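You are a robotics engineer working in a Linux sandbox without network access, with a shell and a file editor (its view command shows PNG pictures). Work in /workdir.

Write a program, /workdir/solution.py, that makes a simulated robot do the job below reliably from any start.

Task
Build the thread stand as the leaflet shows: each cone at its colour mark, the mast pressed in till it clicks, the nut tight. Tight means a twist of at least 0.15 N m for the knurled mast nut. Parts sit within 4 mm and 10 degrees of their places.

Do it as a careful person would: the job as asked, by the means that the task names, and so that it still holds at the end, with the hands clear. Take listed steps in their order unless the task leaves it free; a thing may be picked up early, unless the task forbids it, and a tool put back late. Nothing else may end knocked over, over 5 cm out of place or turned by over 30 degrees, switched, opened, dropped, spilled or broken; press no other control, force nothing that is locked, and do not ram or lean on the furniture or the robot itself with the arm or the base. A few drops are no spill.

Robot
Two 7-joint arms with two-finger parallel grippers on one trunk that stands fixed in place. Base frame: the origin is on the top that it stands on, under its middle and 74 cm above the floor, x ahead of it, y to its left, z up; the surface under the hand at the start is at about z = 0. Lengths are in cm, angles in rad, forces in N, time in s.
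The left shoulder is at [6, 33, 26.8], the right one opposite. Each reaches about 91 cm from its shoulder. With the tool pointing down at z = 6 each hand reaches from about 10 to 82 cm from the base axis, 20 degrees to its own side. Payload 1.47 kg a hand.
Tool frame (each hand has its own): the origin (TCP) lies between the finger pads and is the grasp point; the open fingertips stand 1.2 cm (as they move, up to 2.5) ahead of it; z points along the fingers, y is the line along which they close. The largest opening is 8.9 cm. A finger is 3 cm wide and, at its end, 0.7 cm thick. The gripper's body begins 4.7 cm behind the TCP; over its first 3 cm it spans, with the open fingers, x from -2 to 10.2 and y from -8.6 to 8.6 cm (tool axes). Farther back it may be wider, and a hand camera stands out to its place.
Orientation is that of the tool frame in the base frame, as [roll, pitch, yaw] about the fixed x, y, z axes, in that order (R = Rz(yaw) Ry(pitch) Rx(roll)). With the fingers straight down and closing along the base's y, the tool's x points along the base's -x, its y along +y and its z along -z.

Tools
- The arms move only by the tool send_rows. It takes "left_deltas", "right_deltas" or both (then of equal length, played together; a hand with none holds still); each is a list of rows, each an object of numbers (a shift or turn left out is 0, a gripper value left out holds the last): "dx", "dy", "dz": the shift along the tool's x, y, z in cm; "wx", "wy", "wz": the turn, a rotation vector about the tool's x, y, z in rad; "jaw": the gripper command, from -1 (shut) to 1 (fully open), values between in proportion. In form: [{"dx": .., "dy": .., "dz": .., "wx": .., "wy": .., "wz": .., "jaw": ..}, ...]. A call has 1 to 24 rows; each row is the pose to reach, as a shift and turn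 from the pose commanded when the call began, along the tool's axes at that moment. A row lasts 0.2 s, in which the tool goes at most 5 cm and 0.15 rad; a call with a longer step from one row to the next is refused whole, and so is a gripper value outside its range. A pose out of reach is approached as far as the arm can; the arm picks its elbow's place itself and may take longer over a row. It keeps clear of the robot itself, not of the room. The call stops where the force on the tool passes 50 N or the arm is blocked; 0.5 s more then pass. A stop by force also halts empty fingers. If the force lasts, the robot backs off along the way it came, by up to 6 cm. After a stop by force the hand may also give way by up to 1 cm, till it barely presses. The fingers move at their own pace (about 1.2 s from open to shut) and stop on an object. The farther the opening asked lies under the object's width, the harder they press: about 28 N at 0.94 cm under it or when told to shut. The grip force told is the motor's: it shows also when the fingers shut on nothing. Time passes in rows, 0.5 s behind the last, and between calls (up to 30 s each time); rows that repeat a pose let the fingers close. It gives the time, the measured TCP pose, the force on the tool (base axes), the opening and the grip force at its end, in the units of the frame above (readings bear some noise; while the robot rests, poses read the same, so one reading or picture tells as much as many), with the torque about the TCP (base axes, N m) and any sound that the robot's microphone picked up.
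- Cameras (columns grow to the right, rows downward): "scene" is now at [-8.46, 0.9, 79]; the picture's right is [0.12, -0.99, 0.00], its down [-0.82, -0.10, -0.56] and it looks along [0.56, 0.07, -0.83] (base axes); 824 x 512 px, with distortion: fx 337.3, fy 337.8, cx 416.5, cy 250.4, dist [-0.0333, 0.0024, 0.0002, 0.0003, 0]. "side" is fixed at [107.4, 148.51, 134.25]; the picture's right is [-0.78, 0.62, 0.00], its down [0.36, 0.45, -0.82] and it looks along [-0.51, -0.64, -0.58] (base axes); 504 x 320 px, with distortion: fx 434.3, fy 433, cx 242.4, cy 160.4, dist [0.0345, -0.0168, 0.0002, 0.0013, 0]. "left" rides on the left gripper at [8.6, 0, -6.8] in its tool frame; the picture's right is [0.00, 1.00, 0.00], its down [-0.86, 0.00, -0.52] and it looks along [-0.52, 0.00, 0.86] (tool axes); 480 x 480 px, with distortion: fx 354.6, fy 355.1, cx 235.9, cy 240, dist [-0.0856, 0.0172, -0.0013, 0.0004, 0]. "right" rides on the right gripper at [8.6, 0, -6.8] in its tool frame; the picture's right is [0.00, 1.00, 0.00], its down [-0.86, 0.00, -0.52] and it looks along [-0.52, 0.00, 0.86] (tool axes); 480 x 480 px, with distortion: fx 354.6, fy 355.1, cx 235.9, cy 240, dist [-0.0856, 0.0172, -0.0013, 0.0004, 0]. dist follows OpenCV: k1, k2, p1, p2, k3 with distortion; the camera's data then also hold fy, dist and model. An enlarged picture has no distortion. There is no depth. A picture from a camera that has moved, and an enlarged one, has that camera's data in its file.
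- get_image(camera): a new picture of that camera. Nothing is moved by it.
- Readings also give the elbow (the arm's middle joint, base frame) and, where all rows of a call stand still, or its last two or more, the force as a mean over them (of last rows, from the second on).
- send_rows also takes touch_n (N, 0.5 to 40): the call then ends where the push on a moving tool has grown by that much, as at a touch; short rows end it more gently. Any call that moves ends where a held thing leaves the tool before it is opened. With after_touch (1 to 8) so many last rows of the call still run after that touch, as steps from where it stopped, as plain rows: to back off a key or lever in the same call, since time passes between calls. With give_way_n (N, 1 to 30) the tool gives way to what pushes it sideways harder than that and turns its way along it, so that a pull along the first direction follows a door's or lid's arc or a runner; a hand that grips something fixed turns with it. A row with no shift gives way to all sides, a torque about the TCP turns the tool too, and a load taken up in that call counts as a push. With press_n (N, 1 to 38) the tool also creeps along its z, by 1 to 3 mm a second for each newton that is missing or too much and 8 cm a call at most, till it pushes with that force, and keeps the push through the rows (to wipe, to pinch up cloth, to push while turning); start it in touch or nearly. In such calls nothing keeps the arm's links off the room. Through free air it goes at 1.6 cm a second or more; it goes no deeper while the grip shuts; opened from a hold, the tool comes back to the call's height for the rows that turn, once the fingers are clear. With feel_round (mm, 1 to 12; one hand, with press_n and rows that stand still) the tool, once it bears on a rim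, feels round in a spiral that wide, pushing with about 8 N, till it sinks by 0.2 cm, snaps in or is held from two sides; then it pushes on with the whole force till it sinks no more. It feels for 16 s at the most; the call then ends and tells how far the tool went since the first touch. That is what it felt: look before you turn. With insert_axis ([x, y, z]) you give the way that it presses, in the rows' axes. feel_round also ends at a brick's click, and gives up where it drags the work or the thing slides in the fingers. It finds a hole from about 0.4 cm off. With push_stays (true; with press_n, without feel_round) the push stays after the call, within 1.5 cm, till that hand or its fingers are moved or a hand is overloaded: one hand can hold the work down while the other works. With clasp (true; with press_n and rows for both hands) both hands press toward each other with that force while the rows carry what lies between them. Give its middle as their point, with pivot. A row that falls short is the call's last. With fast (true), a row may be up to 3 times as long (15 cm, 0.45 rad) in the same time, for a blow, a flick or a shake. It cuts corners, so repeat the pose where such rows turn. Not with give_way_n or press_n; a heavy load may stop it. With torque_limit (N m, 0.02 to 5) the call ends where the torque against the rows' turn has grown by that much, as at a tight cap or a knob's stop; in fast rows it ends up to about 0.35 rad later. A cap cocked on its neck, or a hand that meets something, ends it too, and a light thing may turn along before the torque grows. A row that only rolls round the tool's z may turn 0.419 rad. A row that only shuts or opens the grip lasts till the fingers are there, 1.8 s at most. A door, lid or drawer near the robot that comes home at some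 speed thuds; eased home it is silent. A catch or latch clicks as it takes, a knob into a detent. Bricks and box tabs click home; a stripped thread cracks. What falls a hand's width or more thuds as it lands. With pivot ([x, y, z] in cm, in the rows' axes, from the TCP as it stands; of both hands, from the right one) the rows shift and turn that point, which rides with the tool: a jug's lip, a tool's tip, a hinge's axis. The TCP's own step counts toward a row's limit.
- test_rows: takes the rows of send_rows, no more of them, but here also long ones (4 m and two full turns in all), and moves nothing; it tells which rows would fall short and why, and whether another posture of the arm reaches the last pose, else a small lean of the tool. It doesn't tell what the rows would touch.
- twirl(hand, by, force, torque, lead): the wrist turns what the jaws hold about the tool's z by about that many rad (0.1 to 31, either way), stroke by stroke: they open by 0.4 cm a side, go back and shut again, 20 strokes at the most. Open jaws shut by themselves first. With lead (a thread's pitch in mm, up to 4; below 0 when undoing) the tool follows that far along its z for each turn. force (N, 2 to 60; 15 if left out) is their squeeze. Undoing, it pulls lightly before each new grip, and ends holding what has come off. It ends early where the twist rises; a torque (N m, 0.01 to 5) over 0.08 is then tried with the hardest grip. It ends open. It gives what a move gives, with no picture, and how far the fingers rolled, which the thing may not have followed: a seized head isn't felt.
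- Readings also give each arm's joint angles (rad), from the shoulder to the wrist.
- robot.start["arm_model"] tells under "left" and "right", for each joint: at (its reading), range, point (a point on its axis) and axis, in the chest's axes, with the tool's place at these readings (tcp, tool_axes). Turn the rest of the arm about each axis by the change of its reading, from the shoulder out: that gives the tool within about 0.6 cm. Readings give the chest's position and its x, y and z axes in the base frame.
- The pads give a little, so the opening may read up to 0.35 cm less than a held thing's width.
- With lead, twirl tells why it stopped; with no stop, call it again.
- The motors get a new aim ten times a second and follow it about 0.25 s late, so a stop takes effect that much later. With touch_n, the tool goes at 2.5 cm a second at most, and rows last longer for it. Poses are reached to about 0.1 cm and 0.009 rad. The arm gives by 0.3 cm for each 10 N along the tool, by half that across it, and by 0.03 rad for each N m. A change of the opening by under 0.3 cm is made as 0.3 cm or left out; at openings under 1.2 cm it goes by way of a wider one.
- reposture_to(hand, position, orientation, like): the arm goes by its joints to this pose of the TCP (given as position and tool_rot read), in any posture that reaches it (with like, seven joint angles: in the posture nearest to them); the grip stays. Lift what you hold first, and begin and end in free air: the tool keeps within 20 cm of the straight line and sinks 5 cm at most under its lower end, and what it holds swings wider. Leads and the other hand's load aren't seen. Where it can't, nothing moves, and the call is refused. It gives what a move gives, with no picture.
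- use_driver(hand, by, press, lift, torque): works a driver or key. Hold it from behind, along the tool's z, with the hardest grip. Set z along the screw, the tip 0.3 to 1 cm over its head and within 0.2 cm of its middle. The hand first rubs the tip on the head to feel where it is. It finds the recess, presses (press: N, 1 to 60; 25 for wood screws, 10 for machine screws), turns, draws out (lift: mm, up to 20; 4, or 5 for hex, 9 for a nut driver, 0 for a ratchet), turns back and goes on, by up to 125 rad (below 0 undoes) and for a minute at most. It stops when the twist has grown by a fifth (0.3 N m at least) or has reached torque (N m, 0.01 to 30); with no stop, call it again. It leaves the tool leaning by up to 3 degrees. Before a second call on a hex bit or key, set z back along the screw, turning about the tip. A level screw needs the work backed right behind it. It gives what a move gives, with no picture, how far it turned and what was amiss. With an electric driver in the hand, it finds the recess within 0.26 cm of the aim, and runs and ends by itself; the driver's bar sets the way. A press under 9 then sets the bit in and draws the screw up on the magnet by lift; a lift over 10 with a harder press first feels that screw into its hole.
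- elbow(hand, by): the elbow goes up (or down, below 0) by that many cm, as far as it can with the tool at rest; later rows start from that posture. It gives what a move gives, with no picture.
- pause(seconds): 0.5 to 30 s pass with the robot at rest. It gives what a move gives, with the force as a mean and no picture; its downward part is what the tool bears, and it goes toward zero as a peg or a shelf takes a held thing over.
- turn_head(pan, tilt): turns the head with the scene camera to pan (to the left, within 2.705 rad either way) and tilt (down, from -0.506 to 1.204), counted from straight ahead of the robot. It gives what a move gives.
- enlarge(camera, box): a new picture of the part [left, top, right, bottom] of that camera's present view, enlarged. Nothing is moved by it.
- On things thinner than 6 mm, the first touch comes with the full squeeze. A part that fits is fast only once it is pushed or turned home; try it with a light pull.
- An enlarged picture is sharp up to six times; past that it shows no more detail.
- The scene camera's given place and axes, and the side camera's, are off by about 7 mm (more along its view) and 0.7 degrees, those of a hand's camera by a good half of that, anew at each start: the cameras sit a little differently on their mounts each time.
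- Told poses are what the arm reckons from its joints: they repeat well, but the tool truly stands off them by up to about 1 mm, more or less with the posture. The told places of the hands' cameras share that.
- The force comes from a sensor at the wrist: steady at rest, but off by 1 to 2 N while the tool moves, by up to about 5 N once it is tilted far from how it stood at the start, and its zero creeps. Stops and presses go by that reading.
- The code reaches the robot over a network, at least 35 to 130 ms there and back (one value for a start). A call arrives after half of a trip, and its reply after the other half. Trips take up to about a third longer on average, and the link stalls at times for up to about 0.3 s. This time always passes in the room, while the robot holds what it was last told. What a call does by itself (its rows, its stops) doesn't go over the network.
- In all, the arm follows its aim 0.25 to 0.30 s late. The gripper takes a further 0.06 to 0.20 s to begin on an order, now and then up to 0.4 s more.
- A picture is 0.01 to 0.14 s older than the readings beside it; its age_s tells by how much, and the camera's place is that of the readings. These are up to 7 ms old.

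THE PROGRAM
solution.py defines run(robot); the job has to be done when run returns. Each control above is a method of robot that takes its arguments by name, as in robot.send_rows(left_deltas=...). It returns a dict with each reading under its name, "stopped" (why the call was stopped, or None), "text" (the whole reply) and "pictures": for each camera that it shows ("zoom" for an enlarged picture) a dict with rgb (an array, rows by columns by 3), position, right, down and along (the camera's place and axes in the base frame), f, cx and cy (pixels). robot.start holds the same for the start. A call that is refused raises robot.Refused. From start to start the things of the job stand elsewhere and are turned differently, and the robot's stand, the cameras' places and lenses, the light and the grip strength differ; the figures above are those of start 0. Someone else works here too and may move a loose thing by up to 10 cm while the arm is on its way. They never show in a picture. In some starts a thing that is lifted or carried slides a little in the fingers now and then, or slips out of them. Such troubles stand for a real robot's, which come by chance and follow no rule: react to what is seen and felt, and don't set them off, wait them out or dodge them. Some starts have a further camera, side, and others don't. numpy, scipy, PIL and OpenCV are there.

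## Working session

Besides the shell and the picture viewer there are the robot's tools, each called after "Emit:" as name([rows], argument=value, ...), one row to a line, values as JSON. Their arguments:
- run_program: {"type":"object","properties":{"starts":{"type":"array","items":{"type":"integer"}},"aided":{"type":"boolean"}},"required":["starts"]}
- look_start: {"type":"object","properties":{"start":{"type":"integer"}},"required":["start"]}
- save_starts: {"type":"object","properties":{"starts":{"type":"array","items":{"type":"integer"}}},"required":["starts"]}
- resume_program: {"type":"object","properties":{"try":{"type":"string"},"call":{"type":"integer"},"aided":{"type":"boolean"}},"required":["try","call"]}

Start 0 reads:
time_s: 0.0
left_position: [35.56, 47.86, 33.66]
left_tool_rot: [-3.142, 0.0, -3.14]
left_wrist_force: [0.0, 0.0, 0.0]
left_torque: [0.0, 0.0, 0.0]
left_gripper_width: 8.88
left_grip_force: 0.1
left_joint angles: [0.03, -0.546, -0.367, 2.196, -0.188, 1.466, 2.875]
left_elbow: [-5.0, 35.19, 54.39]
right_position: [46.04, 5.28, 25.22]
right_tool_rot: [3.14, 0.004, -3.14]
right_wrist_force: [0.1, -0.1, 0.1]
right_torque: [0.01, 0.02, 0.0]
right_gripper_width: 8.88
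right_grip_force: 0.0
right_joint angles: [0.682, 0.269, 0.093, 1.634, -0.026, 1.237, -2.361]
right_elbow: [15.6, -24.5, 53.7]
chest position: [-0.02, 0.01, 26.81]
chest axes: [[1.0, -0.0002, 0.0], [0.0002, 1.0, 0.0], [0.0, 0.0, 1.0]]
head pan, tilt: [0.119, 0.972]
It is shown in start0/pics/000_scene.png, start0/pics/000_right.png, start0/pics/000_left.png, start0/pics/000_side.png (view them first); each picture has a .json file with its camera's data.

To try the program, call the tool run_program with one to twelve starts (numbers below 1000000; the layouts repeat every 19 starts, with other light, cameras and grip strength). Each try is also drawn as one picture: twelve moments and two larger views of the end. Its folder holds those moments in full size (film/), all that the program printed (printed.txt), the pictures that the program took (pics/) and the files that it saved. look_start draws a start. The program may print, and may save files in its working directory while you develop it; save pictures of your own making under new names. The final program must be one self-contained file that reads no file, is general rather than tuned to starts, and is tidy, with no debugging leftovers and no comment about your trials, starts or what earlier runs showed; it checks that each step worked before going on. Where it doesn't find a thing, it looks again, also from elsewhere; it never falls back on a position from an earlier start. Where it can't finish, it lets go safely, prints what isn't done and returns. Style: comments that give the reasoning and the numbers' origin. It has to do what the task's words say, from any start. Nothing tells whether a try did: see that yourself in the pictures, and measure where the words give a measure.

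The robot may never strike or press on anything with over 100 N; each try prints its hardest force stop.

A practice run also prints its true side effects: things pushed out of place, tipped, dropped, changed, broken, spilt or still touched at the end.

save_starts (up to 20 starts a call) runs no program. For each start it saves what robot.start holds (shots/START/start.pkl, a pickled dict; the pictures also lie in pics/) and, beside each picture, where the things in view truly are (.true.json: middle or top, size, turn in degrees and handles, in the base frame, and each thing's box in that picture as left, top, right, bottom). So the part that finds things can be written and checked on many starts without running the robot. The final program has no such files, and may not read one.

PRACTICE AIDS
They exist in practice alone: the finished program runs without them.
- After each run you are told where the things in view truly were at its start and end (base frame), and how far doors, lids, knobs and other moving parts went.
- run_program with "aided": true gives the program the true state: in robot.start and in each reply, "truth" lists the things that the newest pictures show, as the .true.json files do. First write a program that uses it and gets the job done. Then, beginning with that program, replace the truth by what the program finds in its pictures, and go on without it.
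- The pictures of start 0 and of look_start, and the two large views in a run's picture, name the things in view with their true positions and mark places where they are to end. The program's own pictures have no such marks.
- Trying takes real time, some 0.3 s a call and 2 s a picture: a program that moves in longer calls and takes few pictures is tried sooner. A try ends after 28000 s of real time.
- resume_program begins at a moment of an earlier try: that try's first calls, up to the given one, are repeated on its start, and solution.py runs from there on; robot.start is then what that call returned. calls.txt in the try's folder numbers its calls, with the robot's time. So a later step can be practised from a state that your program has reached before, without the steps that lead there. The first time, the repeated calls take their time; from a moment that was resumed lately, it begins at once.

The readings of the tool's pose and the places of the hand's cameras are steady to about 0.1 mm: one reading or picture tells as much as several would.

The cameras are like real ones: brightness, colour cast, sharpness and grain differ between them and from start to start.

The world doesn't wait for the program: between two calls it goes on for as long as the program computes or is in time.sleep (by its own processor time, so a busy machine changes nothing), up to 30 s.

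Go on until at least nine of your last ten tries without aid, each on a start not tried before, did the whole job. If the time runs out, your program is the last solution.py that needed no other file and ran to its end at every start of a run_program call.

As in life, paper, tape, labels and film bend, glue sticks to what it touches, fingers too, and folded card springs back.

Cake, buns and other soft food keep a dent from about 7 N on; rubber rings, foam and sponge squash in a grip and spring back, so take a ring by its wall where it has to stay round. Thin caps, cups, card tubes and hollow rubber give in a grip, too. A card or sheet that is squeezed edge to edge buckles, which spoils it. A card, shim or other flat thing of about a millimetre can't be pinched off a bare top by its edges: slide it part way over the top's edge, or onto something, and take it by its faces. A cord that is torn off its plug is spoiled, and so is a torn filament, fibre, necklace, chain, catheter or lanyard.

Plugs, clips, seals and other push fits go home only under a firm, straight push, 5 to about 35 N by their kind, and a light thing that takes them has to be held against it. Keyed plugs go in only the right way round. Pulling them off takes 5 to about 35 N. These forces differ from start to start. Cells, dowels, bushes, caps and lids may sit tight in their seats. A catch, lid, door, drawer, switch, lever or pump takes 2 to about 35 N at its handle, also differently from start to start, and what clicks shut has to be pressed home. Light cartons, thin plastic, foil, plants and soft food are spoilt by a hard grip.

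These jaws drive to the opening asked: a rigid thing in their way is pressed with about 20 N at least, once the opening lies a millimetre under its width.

```bash
cd /workdir; ls -laR . | head -50; cat start0/pics/*.json | head -150; nproc; python3 --version; pip list 2>/dev/null
```

```text
.:
total 16
drwxr-xr-x  4 agent agent 4096 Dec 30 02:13 .
drwxr-xr-x 22 root  root  4096 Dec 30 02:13 ..
drwxr-xr-x  2 agent agent 4096 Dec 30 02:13 pics
drwxr-xr-x  3 agent agent 4096 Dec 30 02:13 start0

./pics:
total 8
drwxr-xr-x 2 agent agent 4096 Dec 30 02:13 .
drwxr-xr-x 4 agent agent 4096 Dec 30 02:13 ..

./start0:
total 12
drwxr-xr-x 3 agent agent 4096 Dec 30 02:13 .
drwxr-xr-x 4 agent agent 4096 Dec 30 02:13 ..
drwxr-xr-x 2 agent agent 4096 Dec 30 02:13 pics

./start0/pics:
total 1356
drwxr-xr-x 2 agent agent   4096 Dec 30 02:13 .
drwxr-xr-x 3 agent agent   4096 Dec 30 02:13 ..
-rw-r--r-- 1 agent agent    268 Jan  1  1970 000_left.json
-rw-r--r-- 1 agent agent 266169 Jan  1  1970 000_left.png
-rw-r--r-- 1 agent agent    267 Jan  1  1970 000_right.json
-rw-r--r-- 1 agent agent 248867 Jan  1  1970 000_right.png
-rw-r--r-- 1 agent agent    269 Jan  1  1970 000_scene.json
-rw-r--r-- 1 agent agent 557355 Jan  1  1970 000_scene.png
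-rw-r--r-- 1 agent agent    272 Jan  1  1970 000_side.json
-rw-r--r-- 1 agent agent 284189 Jan  1  1970 000_side.png
{"position": [26.85, 47.89, 40.43], "right": [-0.0001, 1.0, 0.0001], "down": [0.8563, 0.0, 0.5164], "along": [0.5164, 0.0002, -0.8563], "f": 354.6, "cx": 235.9, "cy": 240.0, "fy": 355.1, "dist": [-0.0856, 0.0172, -0.0013, 0.0004, 0], "model": "radial", "age_s": 0.053}{"position": [37.41, 5.24, 31.91], "right": [0.0001, 1.0, 0.0018], "down": [0.8548, -0.001, 0.519], "along": [0.519, 0.0015, -0.8548], "f": 354.6, "cx": 235.9, "cy": 240.0, "fy": 355.1, "dist": [-0.0856, 0.0172, -0.0013, 0.0004, 0], "model": "radial", "age_s": 0.044}{"position": [-8.46, 0.9, 79.0], "right": [0.1189, -0.9929, 0.0], "down": [-0.8203, -0.0982, -0.5634], "along": [0.5594, 0.067, -0.8262], "f": 337.3, "cx": 416.5, "cy": 250.4, "fy": 337.8, "dist": [-0.0333, 0.0024, 0.0002, 0.0003, 0], "model": "radial", "age_s": 0.044}{"position": [107.4, 148.51, 134.25], "right": [-0.782, 0.6233, 0.0], "down": [0.3594, 0.451, -0.817], "along": [-0.5092, -0.6389, -0.5767], "f": 434.3, "cx": 242.4, "cy": 160.4, "fy": 433.0, "dist": [0.0345, -0.0168, 0.0002, 0.0013, 0], "model": "radial", "age_s": 0.062}2
Python 3.13.15
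```

View /workdir/start0/pics/000_scene.png

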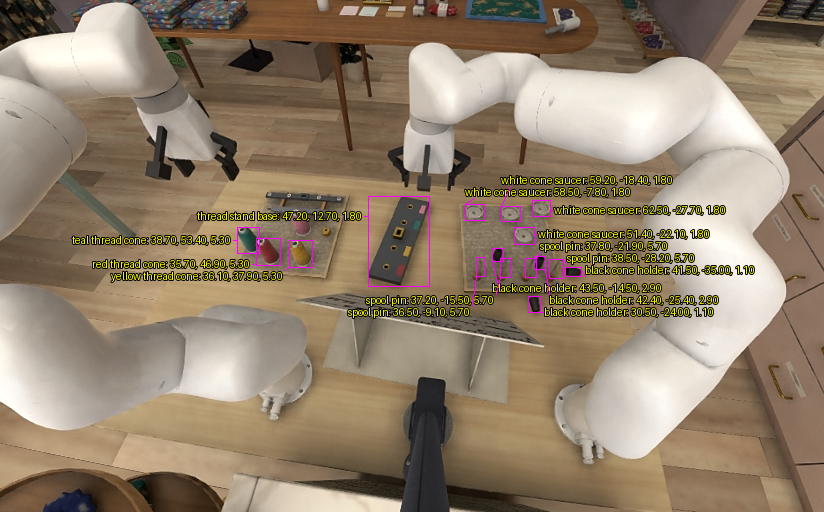

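View /workdir/start0/pics/000_right.png

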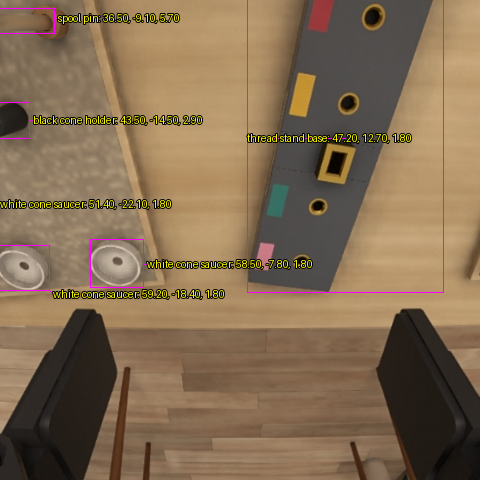

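View /workdir/start0/pics/000_left.png

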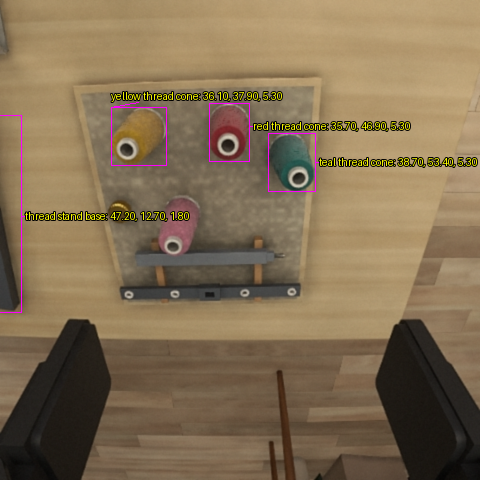

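View /workdir/start0/pics/000_side.png

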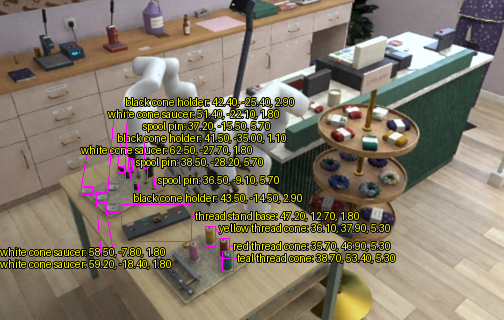

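Emit:
save_starts(starts=[0,1,2,3,4,5,6,7,8,9,10,11,12,13,14,15,16,17,18])

```text
shots/0: start.pkl, pics/000_scene.true.json, pics/000_right.true.json, pics/000_left.true.json, pics/000_side.true.json
shots/1: start.pkl, pics/000_scene.true.json, pics/000_right.true.json, pics/000_left.true.json, pics/000_side.true.json
shots/2: start.pkl, pics/000_scene.true.json, pics/000_right.true.json, pics/000_left.true.json, pics/000_side.true.json
shots/3: start.pkl, pics/000_scene.true.json, pics/000_right.true.json, pics/000_left.true.json, pics/000_side.true.json
shots/4: start.pkl, pics/000_scene.true.json, pics/000_right.true.json, pics/000_left.true.json, pics/000_side.true.json
shots/5: start.pkl, pics/000_scene.true.json, pics/000_right.true.json, pics/000_left.true.json, pics/000_side.true.json
shots/6: start.pkl, pics/000_scene.true.json, pics/000_right.true.json, pics/000_left.true.json, pics/000_side.true.json
shots/7: start.pkl, pics/000_scene.true.json, pics/000_right.true.json, pics/000_left.true.json, pics/000_side.true.json
shots/8: start.pkl, pics/000_scene.true.json, pics/000_right.true.json, pics/000_left.true.json, pics/000_side.true.json
shots/9: start.pkl, pics/000_scene.true.json, pics/000_right.true.json, pics/000_left.true.json, pics/000_side.true.json
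shots/10: start.pkl, pics/000_scene.true.json, pics/000_right.true.json, pics/000_left.true.json, pics/000_side.true.json
shots/11: start.pkl, pics/000_scene.true.json, pics/000_right.true.json, pics/000_left.true.json, pics/000_side.true.json
shots/12: start.pkl, pics/000_scene.true.json, pics/000_right.true.json, pics/000_left.true.json, pics/000_side.true.json
shots/13: start.pkl, pics/000_scene.true.json, pics/000_right.true.json, pics/000_left.true.json, pics/000_side.true.json
shots/14: start.pkl, pics/000_scene.true.json, pics/000_right.true.json, pics/000_left.true.json, pics/000_side.true.json
shots/15: start.pkl, pics/000_scene.true.json, pics/000_right.true.json, pics/000_left.true.json, pics/000_side.true.json
shots/16: start.pkl, pics/000_scene.true.json, pics/000_right.true.json, pics/000_left.true.json, pics/000_side.true.json
shots/17: start.pkl, pics/000_scene.true.json, pics/000_right.true.json, pics/000_left.true.json, pics/000_side.true.json
shots/18: start.pkl, pics/000_scene.true.json, pics/000_right.true.json, pics/000_left.true.json, pics/000_side.true.json
```

```bash
cd /workdir; ls -la . shots shots/0 shots/0/pics; for c in scene right left side; do echo $c; cat shots/0/pics/000_$c.true.json; echo; done
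```

```text
.:
total 20
drwxr-xr-x  5 agent agent 4096 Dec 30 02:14 .
drwxr-xr-x 22 root  root  4096 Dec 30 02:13 ..
drwxr-xr-x  2 agent agent 4096 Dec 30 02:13 pics
drwxr-xr-x 21 agent agent 4096 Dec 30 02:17 shots
drwxr-xr-x  3 agent agent 4096 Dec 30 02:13 start0

shots:
total 84
drwxr-xr-x 21 agent agent 4096 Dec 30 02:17 .
drwxr-xr-x  5 agent agent 4096 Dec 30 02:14 ..
drwxr-xr-x  3 agent agent 4096 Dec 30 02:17 0
drwxr-xr-x  3 agent agent 4096 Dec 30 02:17 1
drwxr-xr-x  3 agent agent 4096 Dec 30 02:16 10
drwxr-xr-x  3 agent agent 4096 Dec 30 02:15 11
drwxr-xr-x  3 agent agent 4096 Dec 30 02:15 12
drwxr-xr-x  3 agent agent 4096 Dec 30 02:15 13
drwxr-xr-x  3 agent agent 4096 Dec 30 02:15 14
drwxr-xr-x  3 agent agent 4096 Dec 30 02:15 15
drwxr-xr-x  3 agent agent 4096 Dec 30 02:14 16
drwxr-xr-x  3 agent agent 4096 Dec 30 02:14 17
drwxr-xr-x  3 agent agent 4096 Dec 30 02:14 18
drwxr-xr-x  3 agent agent 4096 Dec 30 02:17 2
drwxr-xr-x  3 agent agent 4096 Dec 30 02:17 3
drwxr-xr-x  3 agent agent 4096 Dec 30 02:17 4
drwxr-xr-x  3 agent agent 4096 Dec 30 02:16 5
drwxr-xr-x  3 agent agent 4096 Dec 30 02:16 6
drwxr-xr-x  3 agent agent 4096 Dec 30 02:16 7
drwxr-xr-x  3 agent agent 4096 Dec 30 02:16 8
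drwxr-xr-x  3 agent agent 4096 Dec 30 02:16 9

shots/0:
total 3076
drwxr-xr-x  3 agent agent    4096 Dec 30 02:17 .
drwxr-xr-x 21 agent agent    4096 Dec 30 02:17 ..
drwxr-xr-x  2 agent agent    4096 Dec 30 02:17 pics
-rw-r--r--  1 agent agent 3137447 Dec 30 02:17 start.pkl

shots/0/pics:
total 1364
drwxr-xr-x 2 agent agent   4096 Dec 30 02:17 .
drwxr-xr-x 3 agent agent   4096 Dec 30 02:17 ..
-rw-r--r-- 1 agent agent    268 Jan  1  1970 000_left.json
-rw-r--r-- 1 agent agent 273732 Jan  1  1970 000_left.png
-rw-r--r-- 1 agent agent   2293 Jan  1  1970 000_left.true.json
-rw-r--r-- 1 agent agent    267 Jan  1  1970 000_right.json
-rw-r--r-- 1 agent agent 251241 Jan  1  1970 000_right.png
-rw-r--r-- 1 agent agent   2343 Jan  1  1970 000_right.true.json
-rw-r--r-- 1 agent agent    269 Jan  1  1970 000_scene.json
-rw-r--r-- 1 agent agent 553182 Jan  1  1970 000_scene.png
-rw-r--r-- 1 agent agent   2642 Jan  1  1970 000_scene.true.json
-rw-r--r-- 1 agent agent    272 Jan  1  1970 000_side.json
-rw-r--r-- 1 agent agent 268777 Jan  1  1970 000_side.png
-rw-r--r-- 1 agent agent   2581 Jan  1  1970 000_side.true.json
scene
{"time_s": 0.0, "things": [{"name": "thread stand base", "centre": [47.2, 12.7, 1.8], "size": [29.0, 9.0, 3.5], "yaw": -9.0, "tilt": 0, "foot_top_z": [0.0, 3.5], "box": [368, 196, 429, 286]}, {"name": "spool pin", "centre": [38.5, -28.2, 5.7], "size": [1.0, 1.0, 9.0], "yaw": 96.0, "tilt": 0, "foot_top_z": [1.2, 10.2], "box": [549, 259, 563, 278]}, {"name": "white cone saucer", "centre": [62.5, -27.7, 1.8], "size": [5.2, 5.2, 1.2], "yaw": 79.0, "tilt": 0, "foot_top_z": [1.2, 2.4], "box": [532, 200, 550, 216]}, {"name": "black cone holder", "centre": [43.5, -14.5, 2.9], "size": [2.4, 2.4, 3.4], "yaw": 65.0, "tilt": 0, "foot_top_z": [1.2, 4.6], "box": [492, 248, 503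, 261]}, {"name": "red thread cone", "centre": [35.7, 46.9, 5.3], "size": [4.3, 4.3, 8.2], "yaw": 92.0, "tilt": 0, "foot_top_z": [1.2, 9.4], "box": [256, 238, 280, 265]}, {"name": "spool pin", "centre": [37.8, -21.9, 5.7], "size": [1.0, 1.0, 9.0], "yaw": 96.0, "tilt": 0, "foot_top_z": [1.2, 10.2], "box": [525, 258, 536, 277]}, {"name": "white cone saucer", "centre": [58.5, -7.8, 1.8], "size": [5.2, 5.2, 1.2], "yaw": 28.0, "tilt": 0, "foot_top_z": [1.2, 2.4], "box": [465, 204, 484, 220]}, {"name": "black cone holder", "centre": [41.5, -35.0, 1.1], "size": [2.4, 2.4, 3.4], "yaw": -178.0, "tilt": 95, "foot_top_z": [-0.5, 2.6], "box": [565, 267, 581, 276]}, {"name": "yellow thread cone", "centre": [36.1, 37.9, 5.3], "size": [4.3, 4.3, 8.2], "yaw": 153.0, "tilt": 0, "foot_top_z": [1.2, 9.4], "box": [289, 240, 312, 267]}, {"name": "spool pin", "centre": [37.2, -15.5, 5.7], "size": [1.0, 1.0, 9.0], "yaw": 96.0, "tilt": 0, "foot_top_z": [1.2, 10.2], "box": [500, 258, 510, 277]}, {"name": "white cone saucer", "centre": [51.4, -22.1, 1.8], "size": [5.2, 5.2, 1.2], "yaw": 84.0, "tilt": 0, "foot_top_z": [1.2, 2.4], "box": [514, 227, 534, 244]}, {"name": "black cone holder", "centre": [42.4, -25.4, 2.9], "size": [2.4, 2.4, 3.4], "yaw": 68.0, "tilt": 0, "foot_top_z": [1.2, 4.6], "box": [534, 256, 545, 269]}, {"name": "teal thread cone", "centre": [38.7, 53.4, 5.3], "size": [4.3, 4.3, 8.2], "yaw": -105.0, "tilt": 0, "foot_top_z": [1.2, 9.4], "box": [237, 227, 259, 253]}, {"name": "spool pin", "centre": [36.5, -9.1, 5.7], "size": [1.0, 1.0, 9.0], "yaw": 96.0, "tilt": 0, "foot_top_z": [1.2, 10.2], "box": [476, 257, 484, 276]}, {"name": "white cone saucer", "centre": [59.2, -18.4, 1.8], "size": [5.2, 5.2, 1.2], "yaw": 33.0, "tilt": 0, "foot_top_z": [1.2, 2.4], "box": [501, 206, 520, 221]},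 {"name": "black cone holder", "centre": [30.5, -24.0, 1.1], "size": [2.4, 2.4, 3.4], "yaw": -57.0, "tilt": 95, "foot_top_z": [-0.5, 2.6], "box": [528, 296, 540, 312]}]}
right
{"time_s": 0.0, "things": [{"name": "thread stand base", "centre": [47.2, 12.7, 1.8], "size": [29.0, 9.0, 3.5], "yaw": -9.0, "tilt": 0, "foot_top_z": [0.0, 3.5], "box": [247, -15, 443, 292]}, {"name": "spool pin", "centre": [38.5, -28.2, 5.7], "size": [1.0, 1.0, 9.0], "yaw": 96.0, "tilt": 0, "foot_top_z": [1.2, 10.2]}, {"name": "white cone saucer", "centre": [62.5, -27.7, 1.8], "size": [5.2, 5.2, 1.2], "yaw": 79.0, "tilt": 0, "foot_top_z": [1.2, 2.4]}, {"name": "black cone holder", "centre": [43.5, -14.5, 2.9], "size": [2.4, 2.4, 3.4], "yaw": 65.0, "tilt": 0, "foot_top_z": [1.2, 4.6], "box": [-17, 102, 29, 138]}, {"name": "red thread cone", "centre": [35.7, 46.9, 5.3], "size": [4.3, 4.3, 8.2], "yaw": 92.0, "tilt": 0, "foot_top_z": [1.2, 9.4]}, {"name": "spool pin", "centre": [37.8, -21.9, 5.7], "size": [1.0, 1.0, 9.0], "yaw": 96.0, "tilt": 0, "foot_top_z": [1.2, 10.2]}, {"name": "white cone saucer", "centre": [58.5, -7.8, 1.8], "size": [5.2, 5.2, 1.2], "yaw": 28.0, "tilt": 0, "foot_top_z": [1.2, 2.4], "box": [90, 239, 143, 287]}, {"name": "black cone holder", "centre": [41.5, -35.0, 1.1], "size": [2.4, 2.4, 3.4], "yaw": -178.0, "tilt": 95, "foot_top_z": [-0.5, 2.6]}, {"name": "yellow thread cone", "centre": [36.1, 37.9, 5.3], "size": [4.3, 4.3, 8.2], "yaw": 153.0, "tilt": 0, "foot_top_z": [1.2, 9.4]}, {"name": "spool pin", "centre": [37.2, -15.5, 5.7], "size": [1.0, 1.0, 9.0], "yaw": 96.0, "tilt": 0, "foot_top_z": [1.2, 10.2]}, {"name": "white cone saucer", "centre": [51.4, -22.1, 1.8], "size": [5.2, 5.2, 1.2], "yaw": 84.0, "tilt": 0, "foot_top_z": [1.2, 2.4], "box": [-18, 188, -8, 224]}, {"name":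 "black cone holder", "centre": [42.4, -25.4, 2.9], "size": [2.4, 2.4, 3.4], "yaw": 68.0, "tilt": 0, "foot_top_z": [1.2, 4.6]}, {"name": "teal thread cone", "centre": [38.7, 53.4, 5.3], "size": [4.3, 4.3, 8.2], "yaw": -105.0, "tilt": 0, "foot_top_z": [1.2, 9.4]}, {"name": "spool pin", "centre": [36.5, -9.1, 5.7], "size": [1.0, 1.0, 9.0], "yaw": 96.0, "tilt": 0, "foot_top_z": [1.2, 10.2], "box": [-12, 8, 54, 33]}, {"name": "white cone saucer", "centre": [59.2, -18.4, 1.8], "size": [5.2, 5.2, 1.2], "yaw": 33.0, "tilt": 0, "foot_top_z": [1.2, 2.4], "box": [-4, 245, 49, 290]}, {"name": "black cone holder", "centre": [30.5, -24.0, 1.1], "size": [2.4, 2.4, 3.4], "yaw": -57.0, "tilt": 95, "foot_top_z": [-0.5, 2.6]}]}
left
{"time_s": 0.0, "things": [{"name": "thread stand base", "centre": [47.2, 12.7, 1.8], "size": [29.0, 9.0, 3.5], "yaw": -9.0, "tilt": 0, "foot_top_z": [0.0, 3.5], "box": [-17, 115, 21, 312]}, {"name": "spool pin", "centre": [38.5, -28.2, 5.7], "size": [1.0, 1.0, 9.0], "yaw": 96.0, "tilt": 0, "foot_top_z": [1.2, 10.2]}, {"name": "white cone saucer", "centre": [62.5, -27.7, 1.8], "size": [5.2, 5.2, 1.2], "yaw": 79.0, "tilt": 0, "foot_top_z": [1.2, 2.4]}, {"name": "black cone holder", "centre": [43.5, -14.5, 2.9], "size": [2.4, 2.4, 3.4], "yaw": 65.0, "tilt": 0, "foot_top_z": [1.2, 4.6]}, {"name": "red thread cone", "centre": [35.7, 46.9, 5.3], "size": [4.3, 4.3, 8.2], "yaw": 92.0, "tilt": 0, "foot_top_z": [1.2, 9.4], "box": [209, 103, 249, 161]}, {"name": "spool pin", "centre": [37.8, -21.9, 5.7], "size": [1.0, 1.0, 9.0], "yaw": 96.0, "tilt": 0, "foot_top_z": [1.2, 10.2]}, {"name": "white cone saucer", "centre": [58.5, -7.8, 1.8], "size": [5.2, 5.2, 1.2], "yaw": 28.0, "tilt": 0, "foot_top_z": [1.2, 2.4]}, {"name": "black cone holder", "centre": [41.5, -35.0, 1.1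], "size": [2.4, 2.4, 3.4], "yaw": -178.0, "tilt": 95, "foot_top_z": [-0.5, 2.6]}, {"name": "yellow thread cone", "centre": [36.1, 37.9, 5.3], "size": [4.3, 4.3, 8.2], "yaw": 153.0, "tilt": 0, "foot_top_z": [1.2, 9.4], "box": [111, 107, 166, 165]}, {"name": "spool pin", "centre": [37.2, -15.5, 5.7], "size": [1.0, 1.0, 9.0], "yaw": 96.0, "tilt": 0, "foot_top_z": [1.2, 10.2]}, {"name": "white cone saucer", "centre": [51.4, -22.1, 1.8], "size": [5.2, 5.2, 1.2], "yaw": 84.0, "tilt": 0, "foot_top_z": [1.2, 2.4]}, {"name": "black cone holder", "centre": [42.4, -25.4, 2.9], "size": [2.4, 2.4, 3.4], "yaw": 68.0, "tilt": 0, "foot_top_z": [1.2, 4.6]}, {"name": "teal thread cone", "centre": [38.7, 53.4, 5.3], "size": [4.3, 4.3, 8.2], "yaw": -105.0, "tilt": 0, "foot_top_z": [1.2, 9.4], "box": [268, 133, 315, 191]}, {"name": "spool pin", "centre": [36.5, -9.1, 5.7], "size": [1.0, 1.0, 9.0], "yaw": 96.0, "tilt": 0, "foot_top_z": [1.2, 10.2]}, {"name": "white cone saucer", "centre": [59.2, -18.4, 1.8], "size": [5.2, 5.2, 1.2], "yaw": 33.0, "tilt": 0, "foot_top_z": [1.2, 2.4]}, {"name": "black cone holder", "centre": [30.5, -24.0, 1.1], "size": [2.4, 2.4, 3.4], "yaw": -57.0, "tilt": 95, "foot_top_z": [-0.5, 2.6]}]}
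side
{"time_s": 0.0, "things": [{"name": "thread stand base", "centre": [47.2, 12.7, 1.8], "size": [29.0, 9.0, 3.5], "yaw": -9.0, "tilt": 0, "foot_top_z": [0.0, 3.5], "box": [121, 204, 191, 241]}, {"name": "spool pin", "centre": [38.5, -28.2, 5.7], "size": [1.0, 1.0, 9.0], "yaw": 96.0, "tilt": 0, "foot_top_z": [1.2, 10.2], "box": [128, 158, 132, 170]}, {"name": "white cone saucer", "centre": [62.5, -27.7, 1.8], "size": [5.2, 5.2, 1.2], "yaw": 79.0, "tilt": 0, "foot_top_z": [1.2, 2.4], "box": [81, 186, 92, 194]}, {"name": "black cone holder", "centre": [43.5, -14.5, 2.9], "size": [2.4, 2.4, 3.4], "yaw": 65.0, "tilt": 0, "foot_top_z": [1.2, 4.6], "box": [133, 183, 138, 191]}, {"name": "red thread cone", "centre": [35.7, 46.9, 5.3], "size": [4.3, 4.3, 8.2], "yaw": 92.0, "tilt": 0, "foot_top_z": [1.2, 9.4], "box": [219, 238, 229, 258]}, {"name": "spool pin", "centre": [37.8, -21.9, 5.7], "size": [1.0, 1.0, 9.0], "yaw": 96.0, "tilt": 0, "foot_top_z": [1.2, 10.2]}, {"name": "white cone saucer", "centre": [58.5, -7.8, 1.8], "size": [5.2, 5.2, 1.2], "yaw": 28.0, "tilt": 0, "foot_top_z": [1.2, 2.4], "box": [106, 203, 119, 212]}, {"name": "black cone holder", "centre": [41.5, -35.0, 1.1], "size": [2.4, 2.4, 3.4], "yaw": -178.0, "tilt": 95, "foot_top_z": [-0.5, 2.6], "box": [117, 166, 124, 172]}, {"name": "yellow thread cone", "centre": [36.1, 37.9, 5.3], "size": [4.3, 4.3, 8.2], "yaw": 153.0, "tilt": 0, "foot_top_z": [1.2, 9.4], "box": [205, 226, 215, 246]}, {"name": "spool pin", "centre": [37.2, -15.5, 5.7], "size": [1.0, 1.0, 9.0], "yaw": 96.0, "tilt": 0, "foot_top_z": [1.2, 10.2], "box": [143, 168, 147, 181]}, {"name": "white cone saucer", "centre": [51.4, -22.1, 1.8], "size": [5.2, 5.2, 1.2], "yaw": 84.0, "tilt": 0, "foot_top_z": [1.2, 2.4], "box": [108, 183, 119, 191]}, {"name":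 "black cone holder", "centre": [42.4, -25.4, 2.9], "size": [2.4, 2.4, 3.4], "yaw": 68.0, "tilt": 0, "foot_top_z": [1.2, 4.6], "box": [125, 171, 130, 179]}, {"name": "teal thread cone", "centre": [38.7, 53.4, 5.3], "size": [4.3, 4.3, 8.2], "yaw": -105.0, "tilt": 0, "foot_top_z": [1.2, 9.4], "box": [222, 251, 233, 271]}, {"name": "spool pin", "centre": [36.5, -9.1, 5.7], "size": [1.0, 1.0, 9.0], "yaw": 96.0, "tilt": 0, "foot_top_z": [1.2, 10.2], "box": [151, 177, 154, 187]}, {"name": "white cone saucer", "centre": [59.2, -18.4, 1.8], "size": [5.2, 5.2, 1.2], "yaw": 33.0, "tilt": 0, "foot_top_z": [1.2, 2.4], "box": [96, 192, 107, 202]}, {"name": "black cone holder", "centre": [30.5, -24.0, 1.1], "size": [2.4, 2.4, 3.4], "yaw": -57.0, "tilt": 95, "foot_top_z": [-0.5, 2.6]}]}
```

```bash
cd /workdir; python3 -c "
import pickle, numpy as np, cv2, scipy, PIL
print(np.__version__, cv2.__version__, scipy.__version__, PIL.__version__)
d=pickle.load(open('shots/0/start.pkl','rb'))
for k,v in d.items():
    if k=='pictures':
        for c,p in v.items():
            print(c,{kk:(vv.shape if hasattr(vv,'shape') and kk=='rgb' else vv) for kk,vv in p.items()})
    else: print(k,':',v)
"; free -g; python3 -c "import matplotlib" ; python3 -c "import torch"; python3 -c "import sklearn"; which gcc g++
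```

```text
2.3.5 4.12.0 1.16.1 12.3.0
stopped : None
text : time_s: 0.0
left_position: [35.56, 47.86, 33.66]
left_tool_rot: [-3.142, 0.0, -3.14]
left_wrist_force: [0.0, 0.0, 0.0]
left_torque: [0.0, 0.0, 0.0]
left_gripper_width: 8.88
left_grip_force: 0.1
left_joint angles: [0.03, -0.546, -0.367, 2.196, -0.188, 1.466, 2.875]
left_elbow: [-5.0, 35.19, 54.39]
right_position: [46.04, 5.28, 25.22]
right_tool_rot: [3.14, 0.004, -3.14]
right_wrist_force: [0.1, -0.1, 0.1]
right_torque: [0.01, 0.02, 0.0]
right_gripper_width: 8.88
right_grip_force: 0.0
right_joint angles: [0.682, 0.269, 0.093, 1.634, -0.026, 1.237, -2.361]
right_elbow: [15.6, -24.5, 53.7]
chest position: [-0.02, 0.01, 26.81]
chest axes: [[1.0, -0.0002, 0.0], [0.0002, 1.0, 0.0], [0.0, 0.0, 1.0]]
head pan, tilt: [0.119, 0.972]
time_s : 0.0
left_position : [35.56, 47.86, 33.66]
left_tool_rot : [-3.142, 0.0, -3.14]
left_wrist_force : [0.0, 0.0, 0.0]
left_torque : [0.0, 0.0, 0.0]
left_gripper_width : 8.88
left_grip_force : 0.1
left_joint angles : [0.03, -0.546, -0.367, 2.196, -0.188, 1.466, 2.875]
left_elbow : [-5.0, 35.19, 54.39]
right_position : [46.04, 5.28, 25.22]
right_tool_rot : [3.14, 0.004, -3.14]
right_wrist_force : [0.1, -0.1, 0.1]
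right_torque : [0.01, 0.02, 0.0]
right_gripper_width : 8.88
right_grip_force : 0.0
right_joint angles : [0.682, 0.269, 0.093, 1.634, -0.026, 1.237, -2.361]
right_elbow : [15.6, -24.5, 53.7]
chest position : [-0.02, 0.01, 26.81]
chest axes : [[1.0, -0.0002, 0.0], [0.0002, 1.0, 0.0], [0.0, 0.0, 1.0]]
head pan, tilt : [0.119, 0.972]
scene {'position': array([-8.46,  0.9 , 79.  ]), 'right': array([ 0.1189, -0.9929,  0.    ]), 'down': array([-0.8203, -0.0982, -0.5634]), 'along': array([ 0.5594,  0.067 , -0.8262]), 'f': 337.3, 'cx': 416.5, 'cy': 250.4, 'fy': 337.8, 'dist': array([-0.0333,  0.0024,  0.0002,  0.0003,  0.    ]), 'model': 'radial', 'age_s': 0.044, 'rgb': (512, 824, 3)}
right {'position': array([37.41,  5.24, 31.91]), 'right': array([1.0e-04, 1.0e+00, 1.8e-03]), 'down': array([ 0.8548, -0.001 ,  0.519 ]), 'along': array([ 0.519 ,  0.0015, -0.8548]), 'f': 354.6, 'cx': 235.9, 'cy': 240.0, 'fy': 355.1, 'dist': array([-0.0856,  0.0172, -0.0013,  0.0004,  0.    ]), 'model': 'radial', 'age_s': 0.044, 'rgb': (480, 480, 3)}
left {'position': array([26.85, 47.89, 40.43]), 'right': array([-1.e-04,  1.e+00,  1.e-04]), 'down': array([0.8563, 0.    , 0.5164]), 'along': array([ 5.164e-01,  2.000e-04, -8.563e-01]), 'f': 354.6, 'cx': 235.9, 'cy': 240.0, 'fy': 355.1, 'dist': array([-0.0856,  0.0172, -0.0013,  0.0004,  0.    ]), 'model': 'radial', 'age_s': 0.053, 'rgb': (480, 480, 3)}
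side {'position': array([107.4 , 148.51, 134.25]), 'right': array([-0.782 ,  0.6233,  0.    ]), 'down': array([ 0.3594,  0.451 , -0.817 ]), 'along': array([-0.5092, -0.6389, -0.5767]), 'f': 434.3, 'cx': 242.4, 'cy': 160.4, 'fy': 433.0, 'dist': array([ 0.0345, -0.0168,  0.0002,  0.0013,  0.    ]), 'model': 'radial', 'age_s': 0.062, 'rgb': (320, 504, 3)}
arm_model : {'left': {'at': [0.02932, -0.54681, -0.36722, 2.19493, -0.18919, 1.46538, 2.87508], 'range': [[-3.05433, 3.05433], [-2.02458, 2.05949], [-3.05433, 3.05433], [-0.05236, 3.15905], [-3.05433, 3.05433], [-1.65806, 3.10669], [-3.05433, 3.05433]], 'point': [[6.0, 33.0, 0.0], [6.0, 33.0, 0.0], [-9.23, 33.45, 25.03], [-4.99, 35.21, 27.58], [28.24, 45.84, 31.54], [28.24, 45.84, 31.54], [35.57, 47.86, 21.84]], 'axis': [[0.0, 0.0, -1.0], [0.0292, 0.9996, 0.0], [0.5198, -0.0152, -0.8542], [-0.2792, 0.9419, -0.1867], [-0.9589, -0.2634, 0.1053], [-0.2649, 0.9643, 0.0003], [0.0002, -0.0002, 1.0]], 'slides': [False, False, False, False, False, False, False], 'tcp': [35.56, 47.86, 6.86], 'tool_axes': [[-1.0, -0.0015, 0.0002], [-0.0015, 1.0, 0.0002], [-0.0002, 0.0002, -1.0]]}, 'right': {'at': [0.6826, 0.26913, 0.09268, 1.63363, -0.02688, 1.23691, -2.36213], 'range': [[-3.05433, 3.05433], [-2.02458, 2.05949], [-3.05433, 3.05433], [-0.05236, 3.15905], [-3.05433, 3.05433], [-1.65806, 3.10669], [-3.05433, 3.05433]], 'point': [[6.0, -33.0, 0.0], [6.0, -33.0, 0.0], [12.05, -28.08, 28.25], [15.65, -24.53, 26.86], [40.6, -0.11, 23.06], [40.6, -0.11, 23.06], [46.02, 5.26, 13.39]], 'axis': [[0.0, 0.0, 1.0], [-0.6308, 0.7759, 0.0], [0.2063, 0.1678, 0.964], [-0.6974, 0.7163, 0.0246], [0.672, 0.6655, -0.3247], [-0.7038, 0.7104, -0.0008], [0.0028, 0.0016, -1.0]], 'slides': [False, False, False, False, False, False, False], 'tcp': [46.06, 5.28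, -1.59], 'tool_axes': [[-1.0, -0.0014, -0.0028], [-0.0014, 1.0, 0.0016], [0.0028, 0.0016, -1.0]]}}
               total        used        free      shared  buff/cache   available
Mem:               3           0           3           0           0           3
Swap:              0           0           0Traceback (most recent call last):
  File "<string>", line 1, in <module>
    import matplotlib
ModuleNotFoundError: No module named 'matplotlib'
Traceback (most recent call last):
  File "<string>", line 1, in <module>
    import torch
ModuleNotFoundError: No module named 'torch'
Traceback (most recent call last):
  File "<string>", line 1, in <module>
    import sklearn
ModuleNotFoundError: No module named 'sklearn'
which: no gcc in (/usr/local/sbin:/usr/local/bin:/usr/sbin:/usr/bin:/sbin:/bin)
which: no g++ in (/usr/local/sbin:/usr/local/bin:/usr/sbin:/usr/bin:/sbin:/bin)
```

```bash
cd /workdir; mkdir -p dev tmp; python3 -c "
import cv2, numpy as np
ims=[cv2.imread(f'shots/{i}/pics/000_scene.png') for i in range(19)]
for k in range(0,19,6):
    g=[im[120:420,130:700] for im in ims[k:k+6]]
    while len(g)<6: g.append(np.zeros_like(g[0]))
    g=[cv2.resize(x,None,fx=1.5,fy=1.5,interpolation=cv2.INTER_CUBIC) for x in g]
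    for j,x in enumerate(g): cv2.putText(x,str(k+j),(5,25),0,0.9,(0,0,255),2)
    cv2.imwrite(f'tmp/ov{k//6}.jpg',np.vstack([np.hstack(g[0:2]),np.hstack(g[2:4]),np.hstack(g[4:6])]),[1,92])
"
```

```text
(no output)
```

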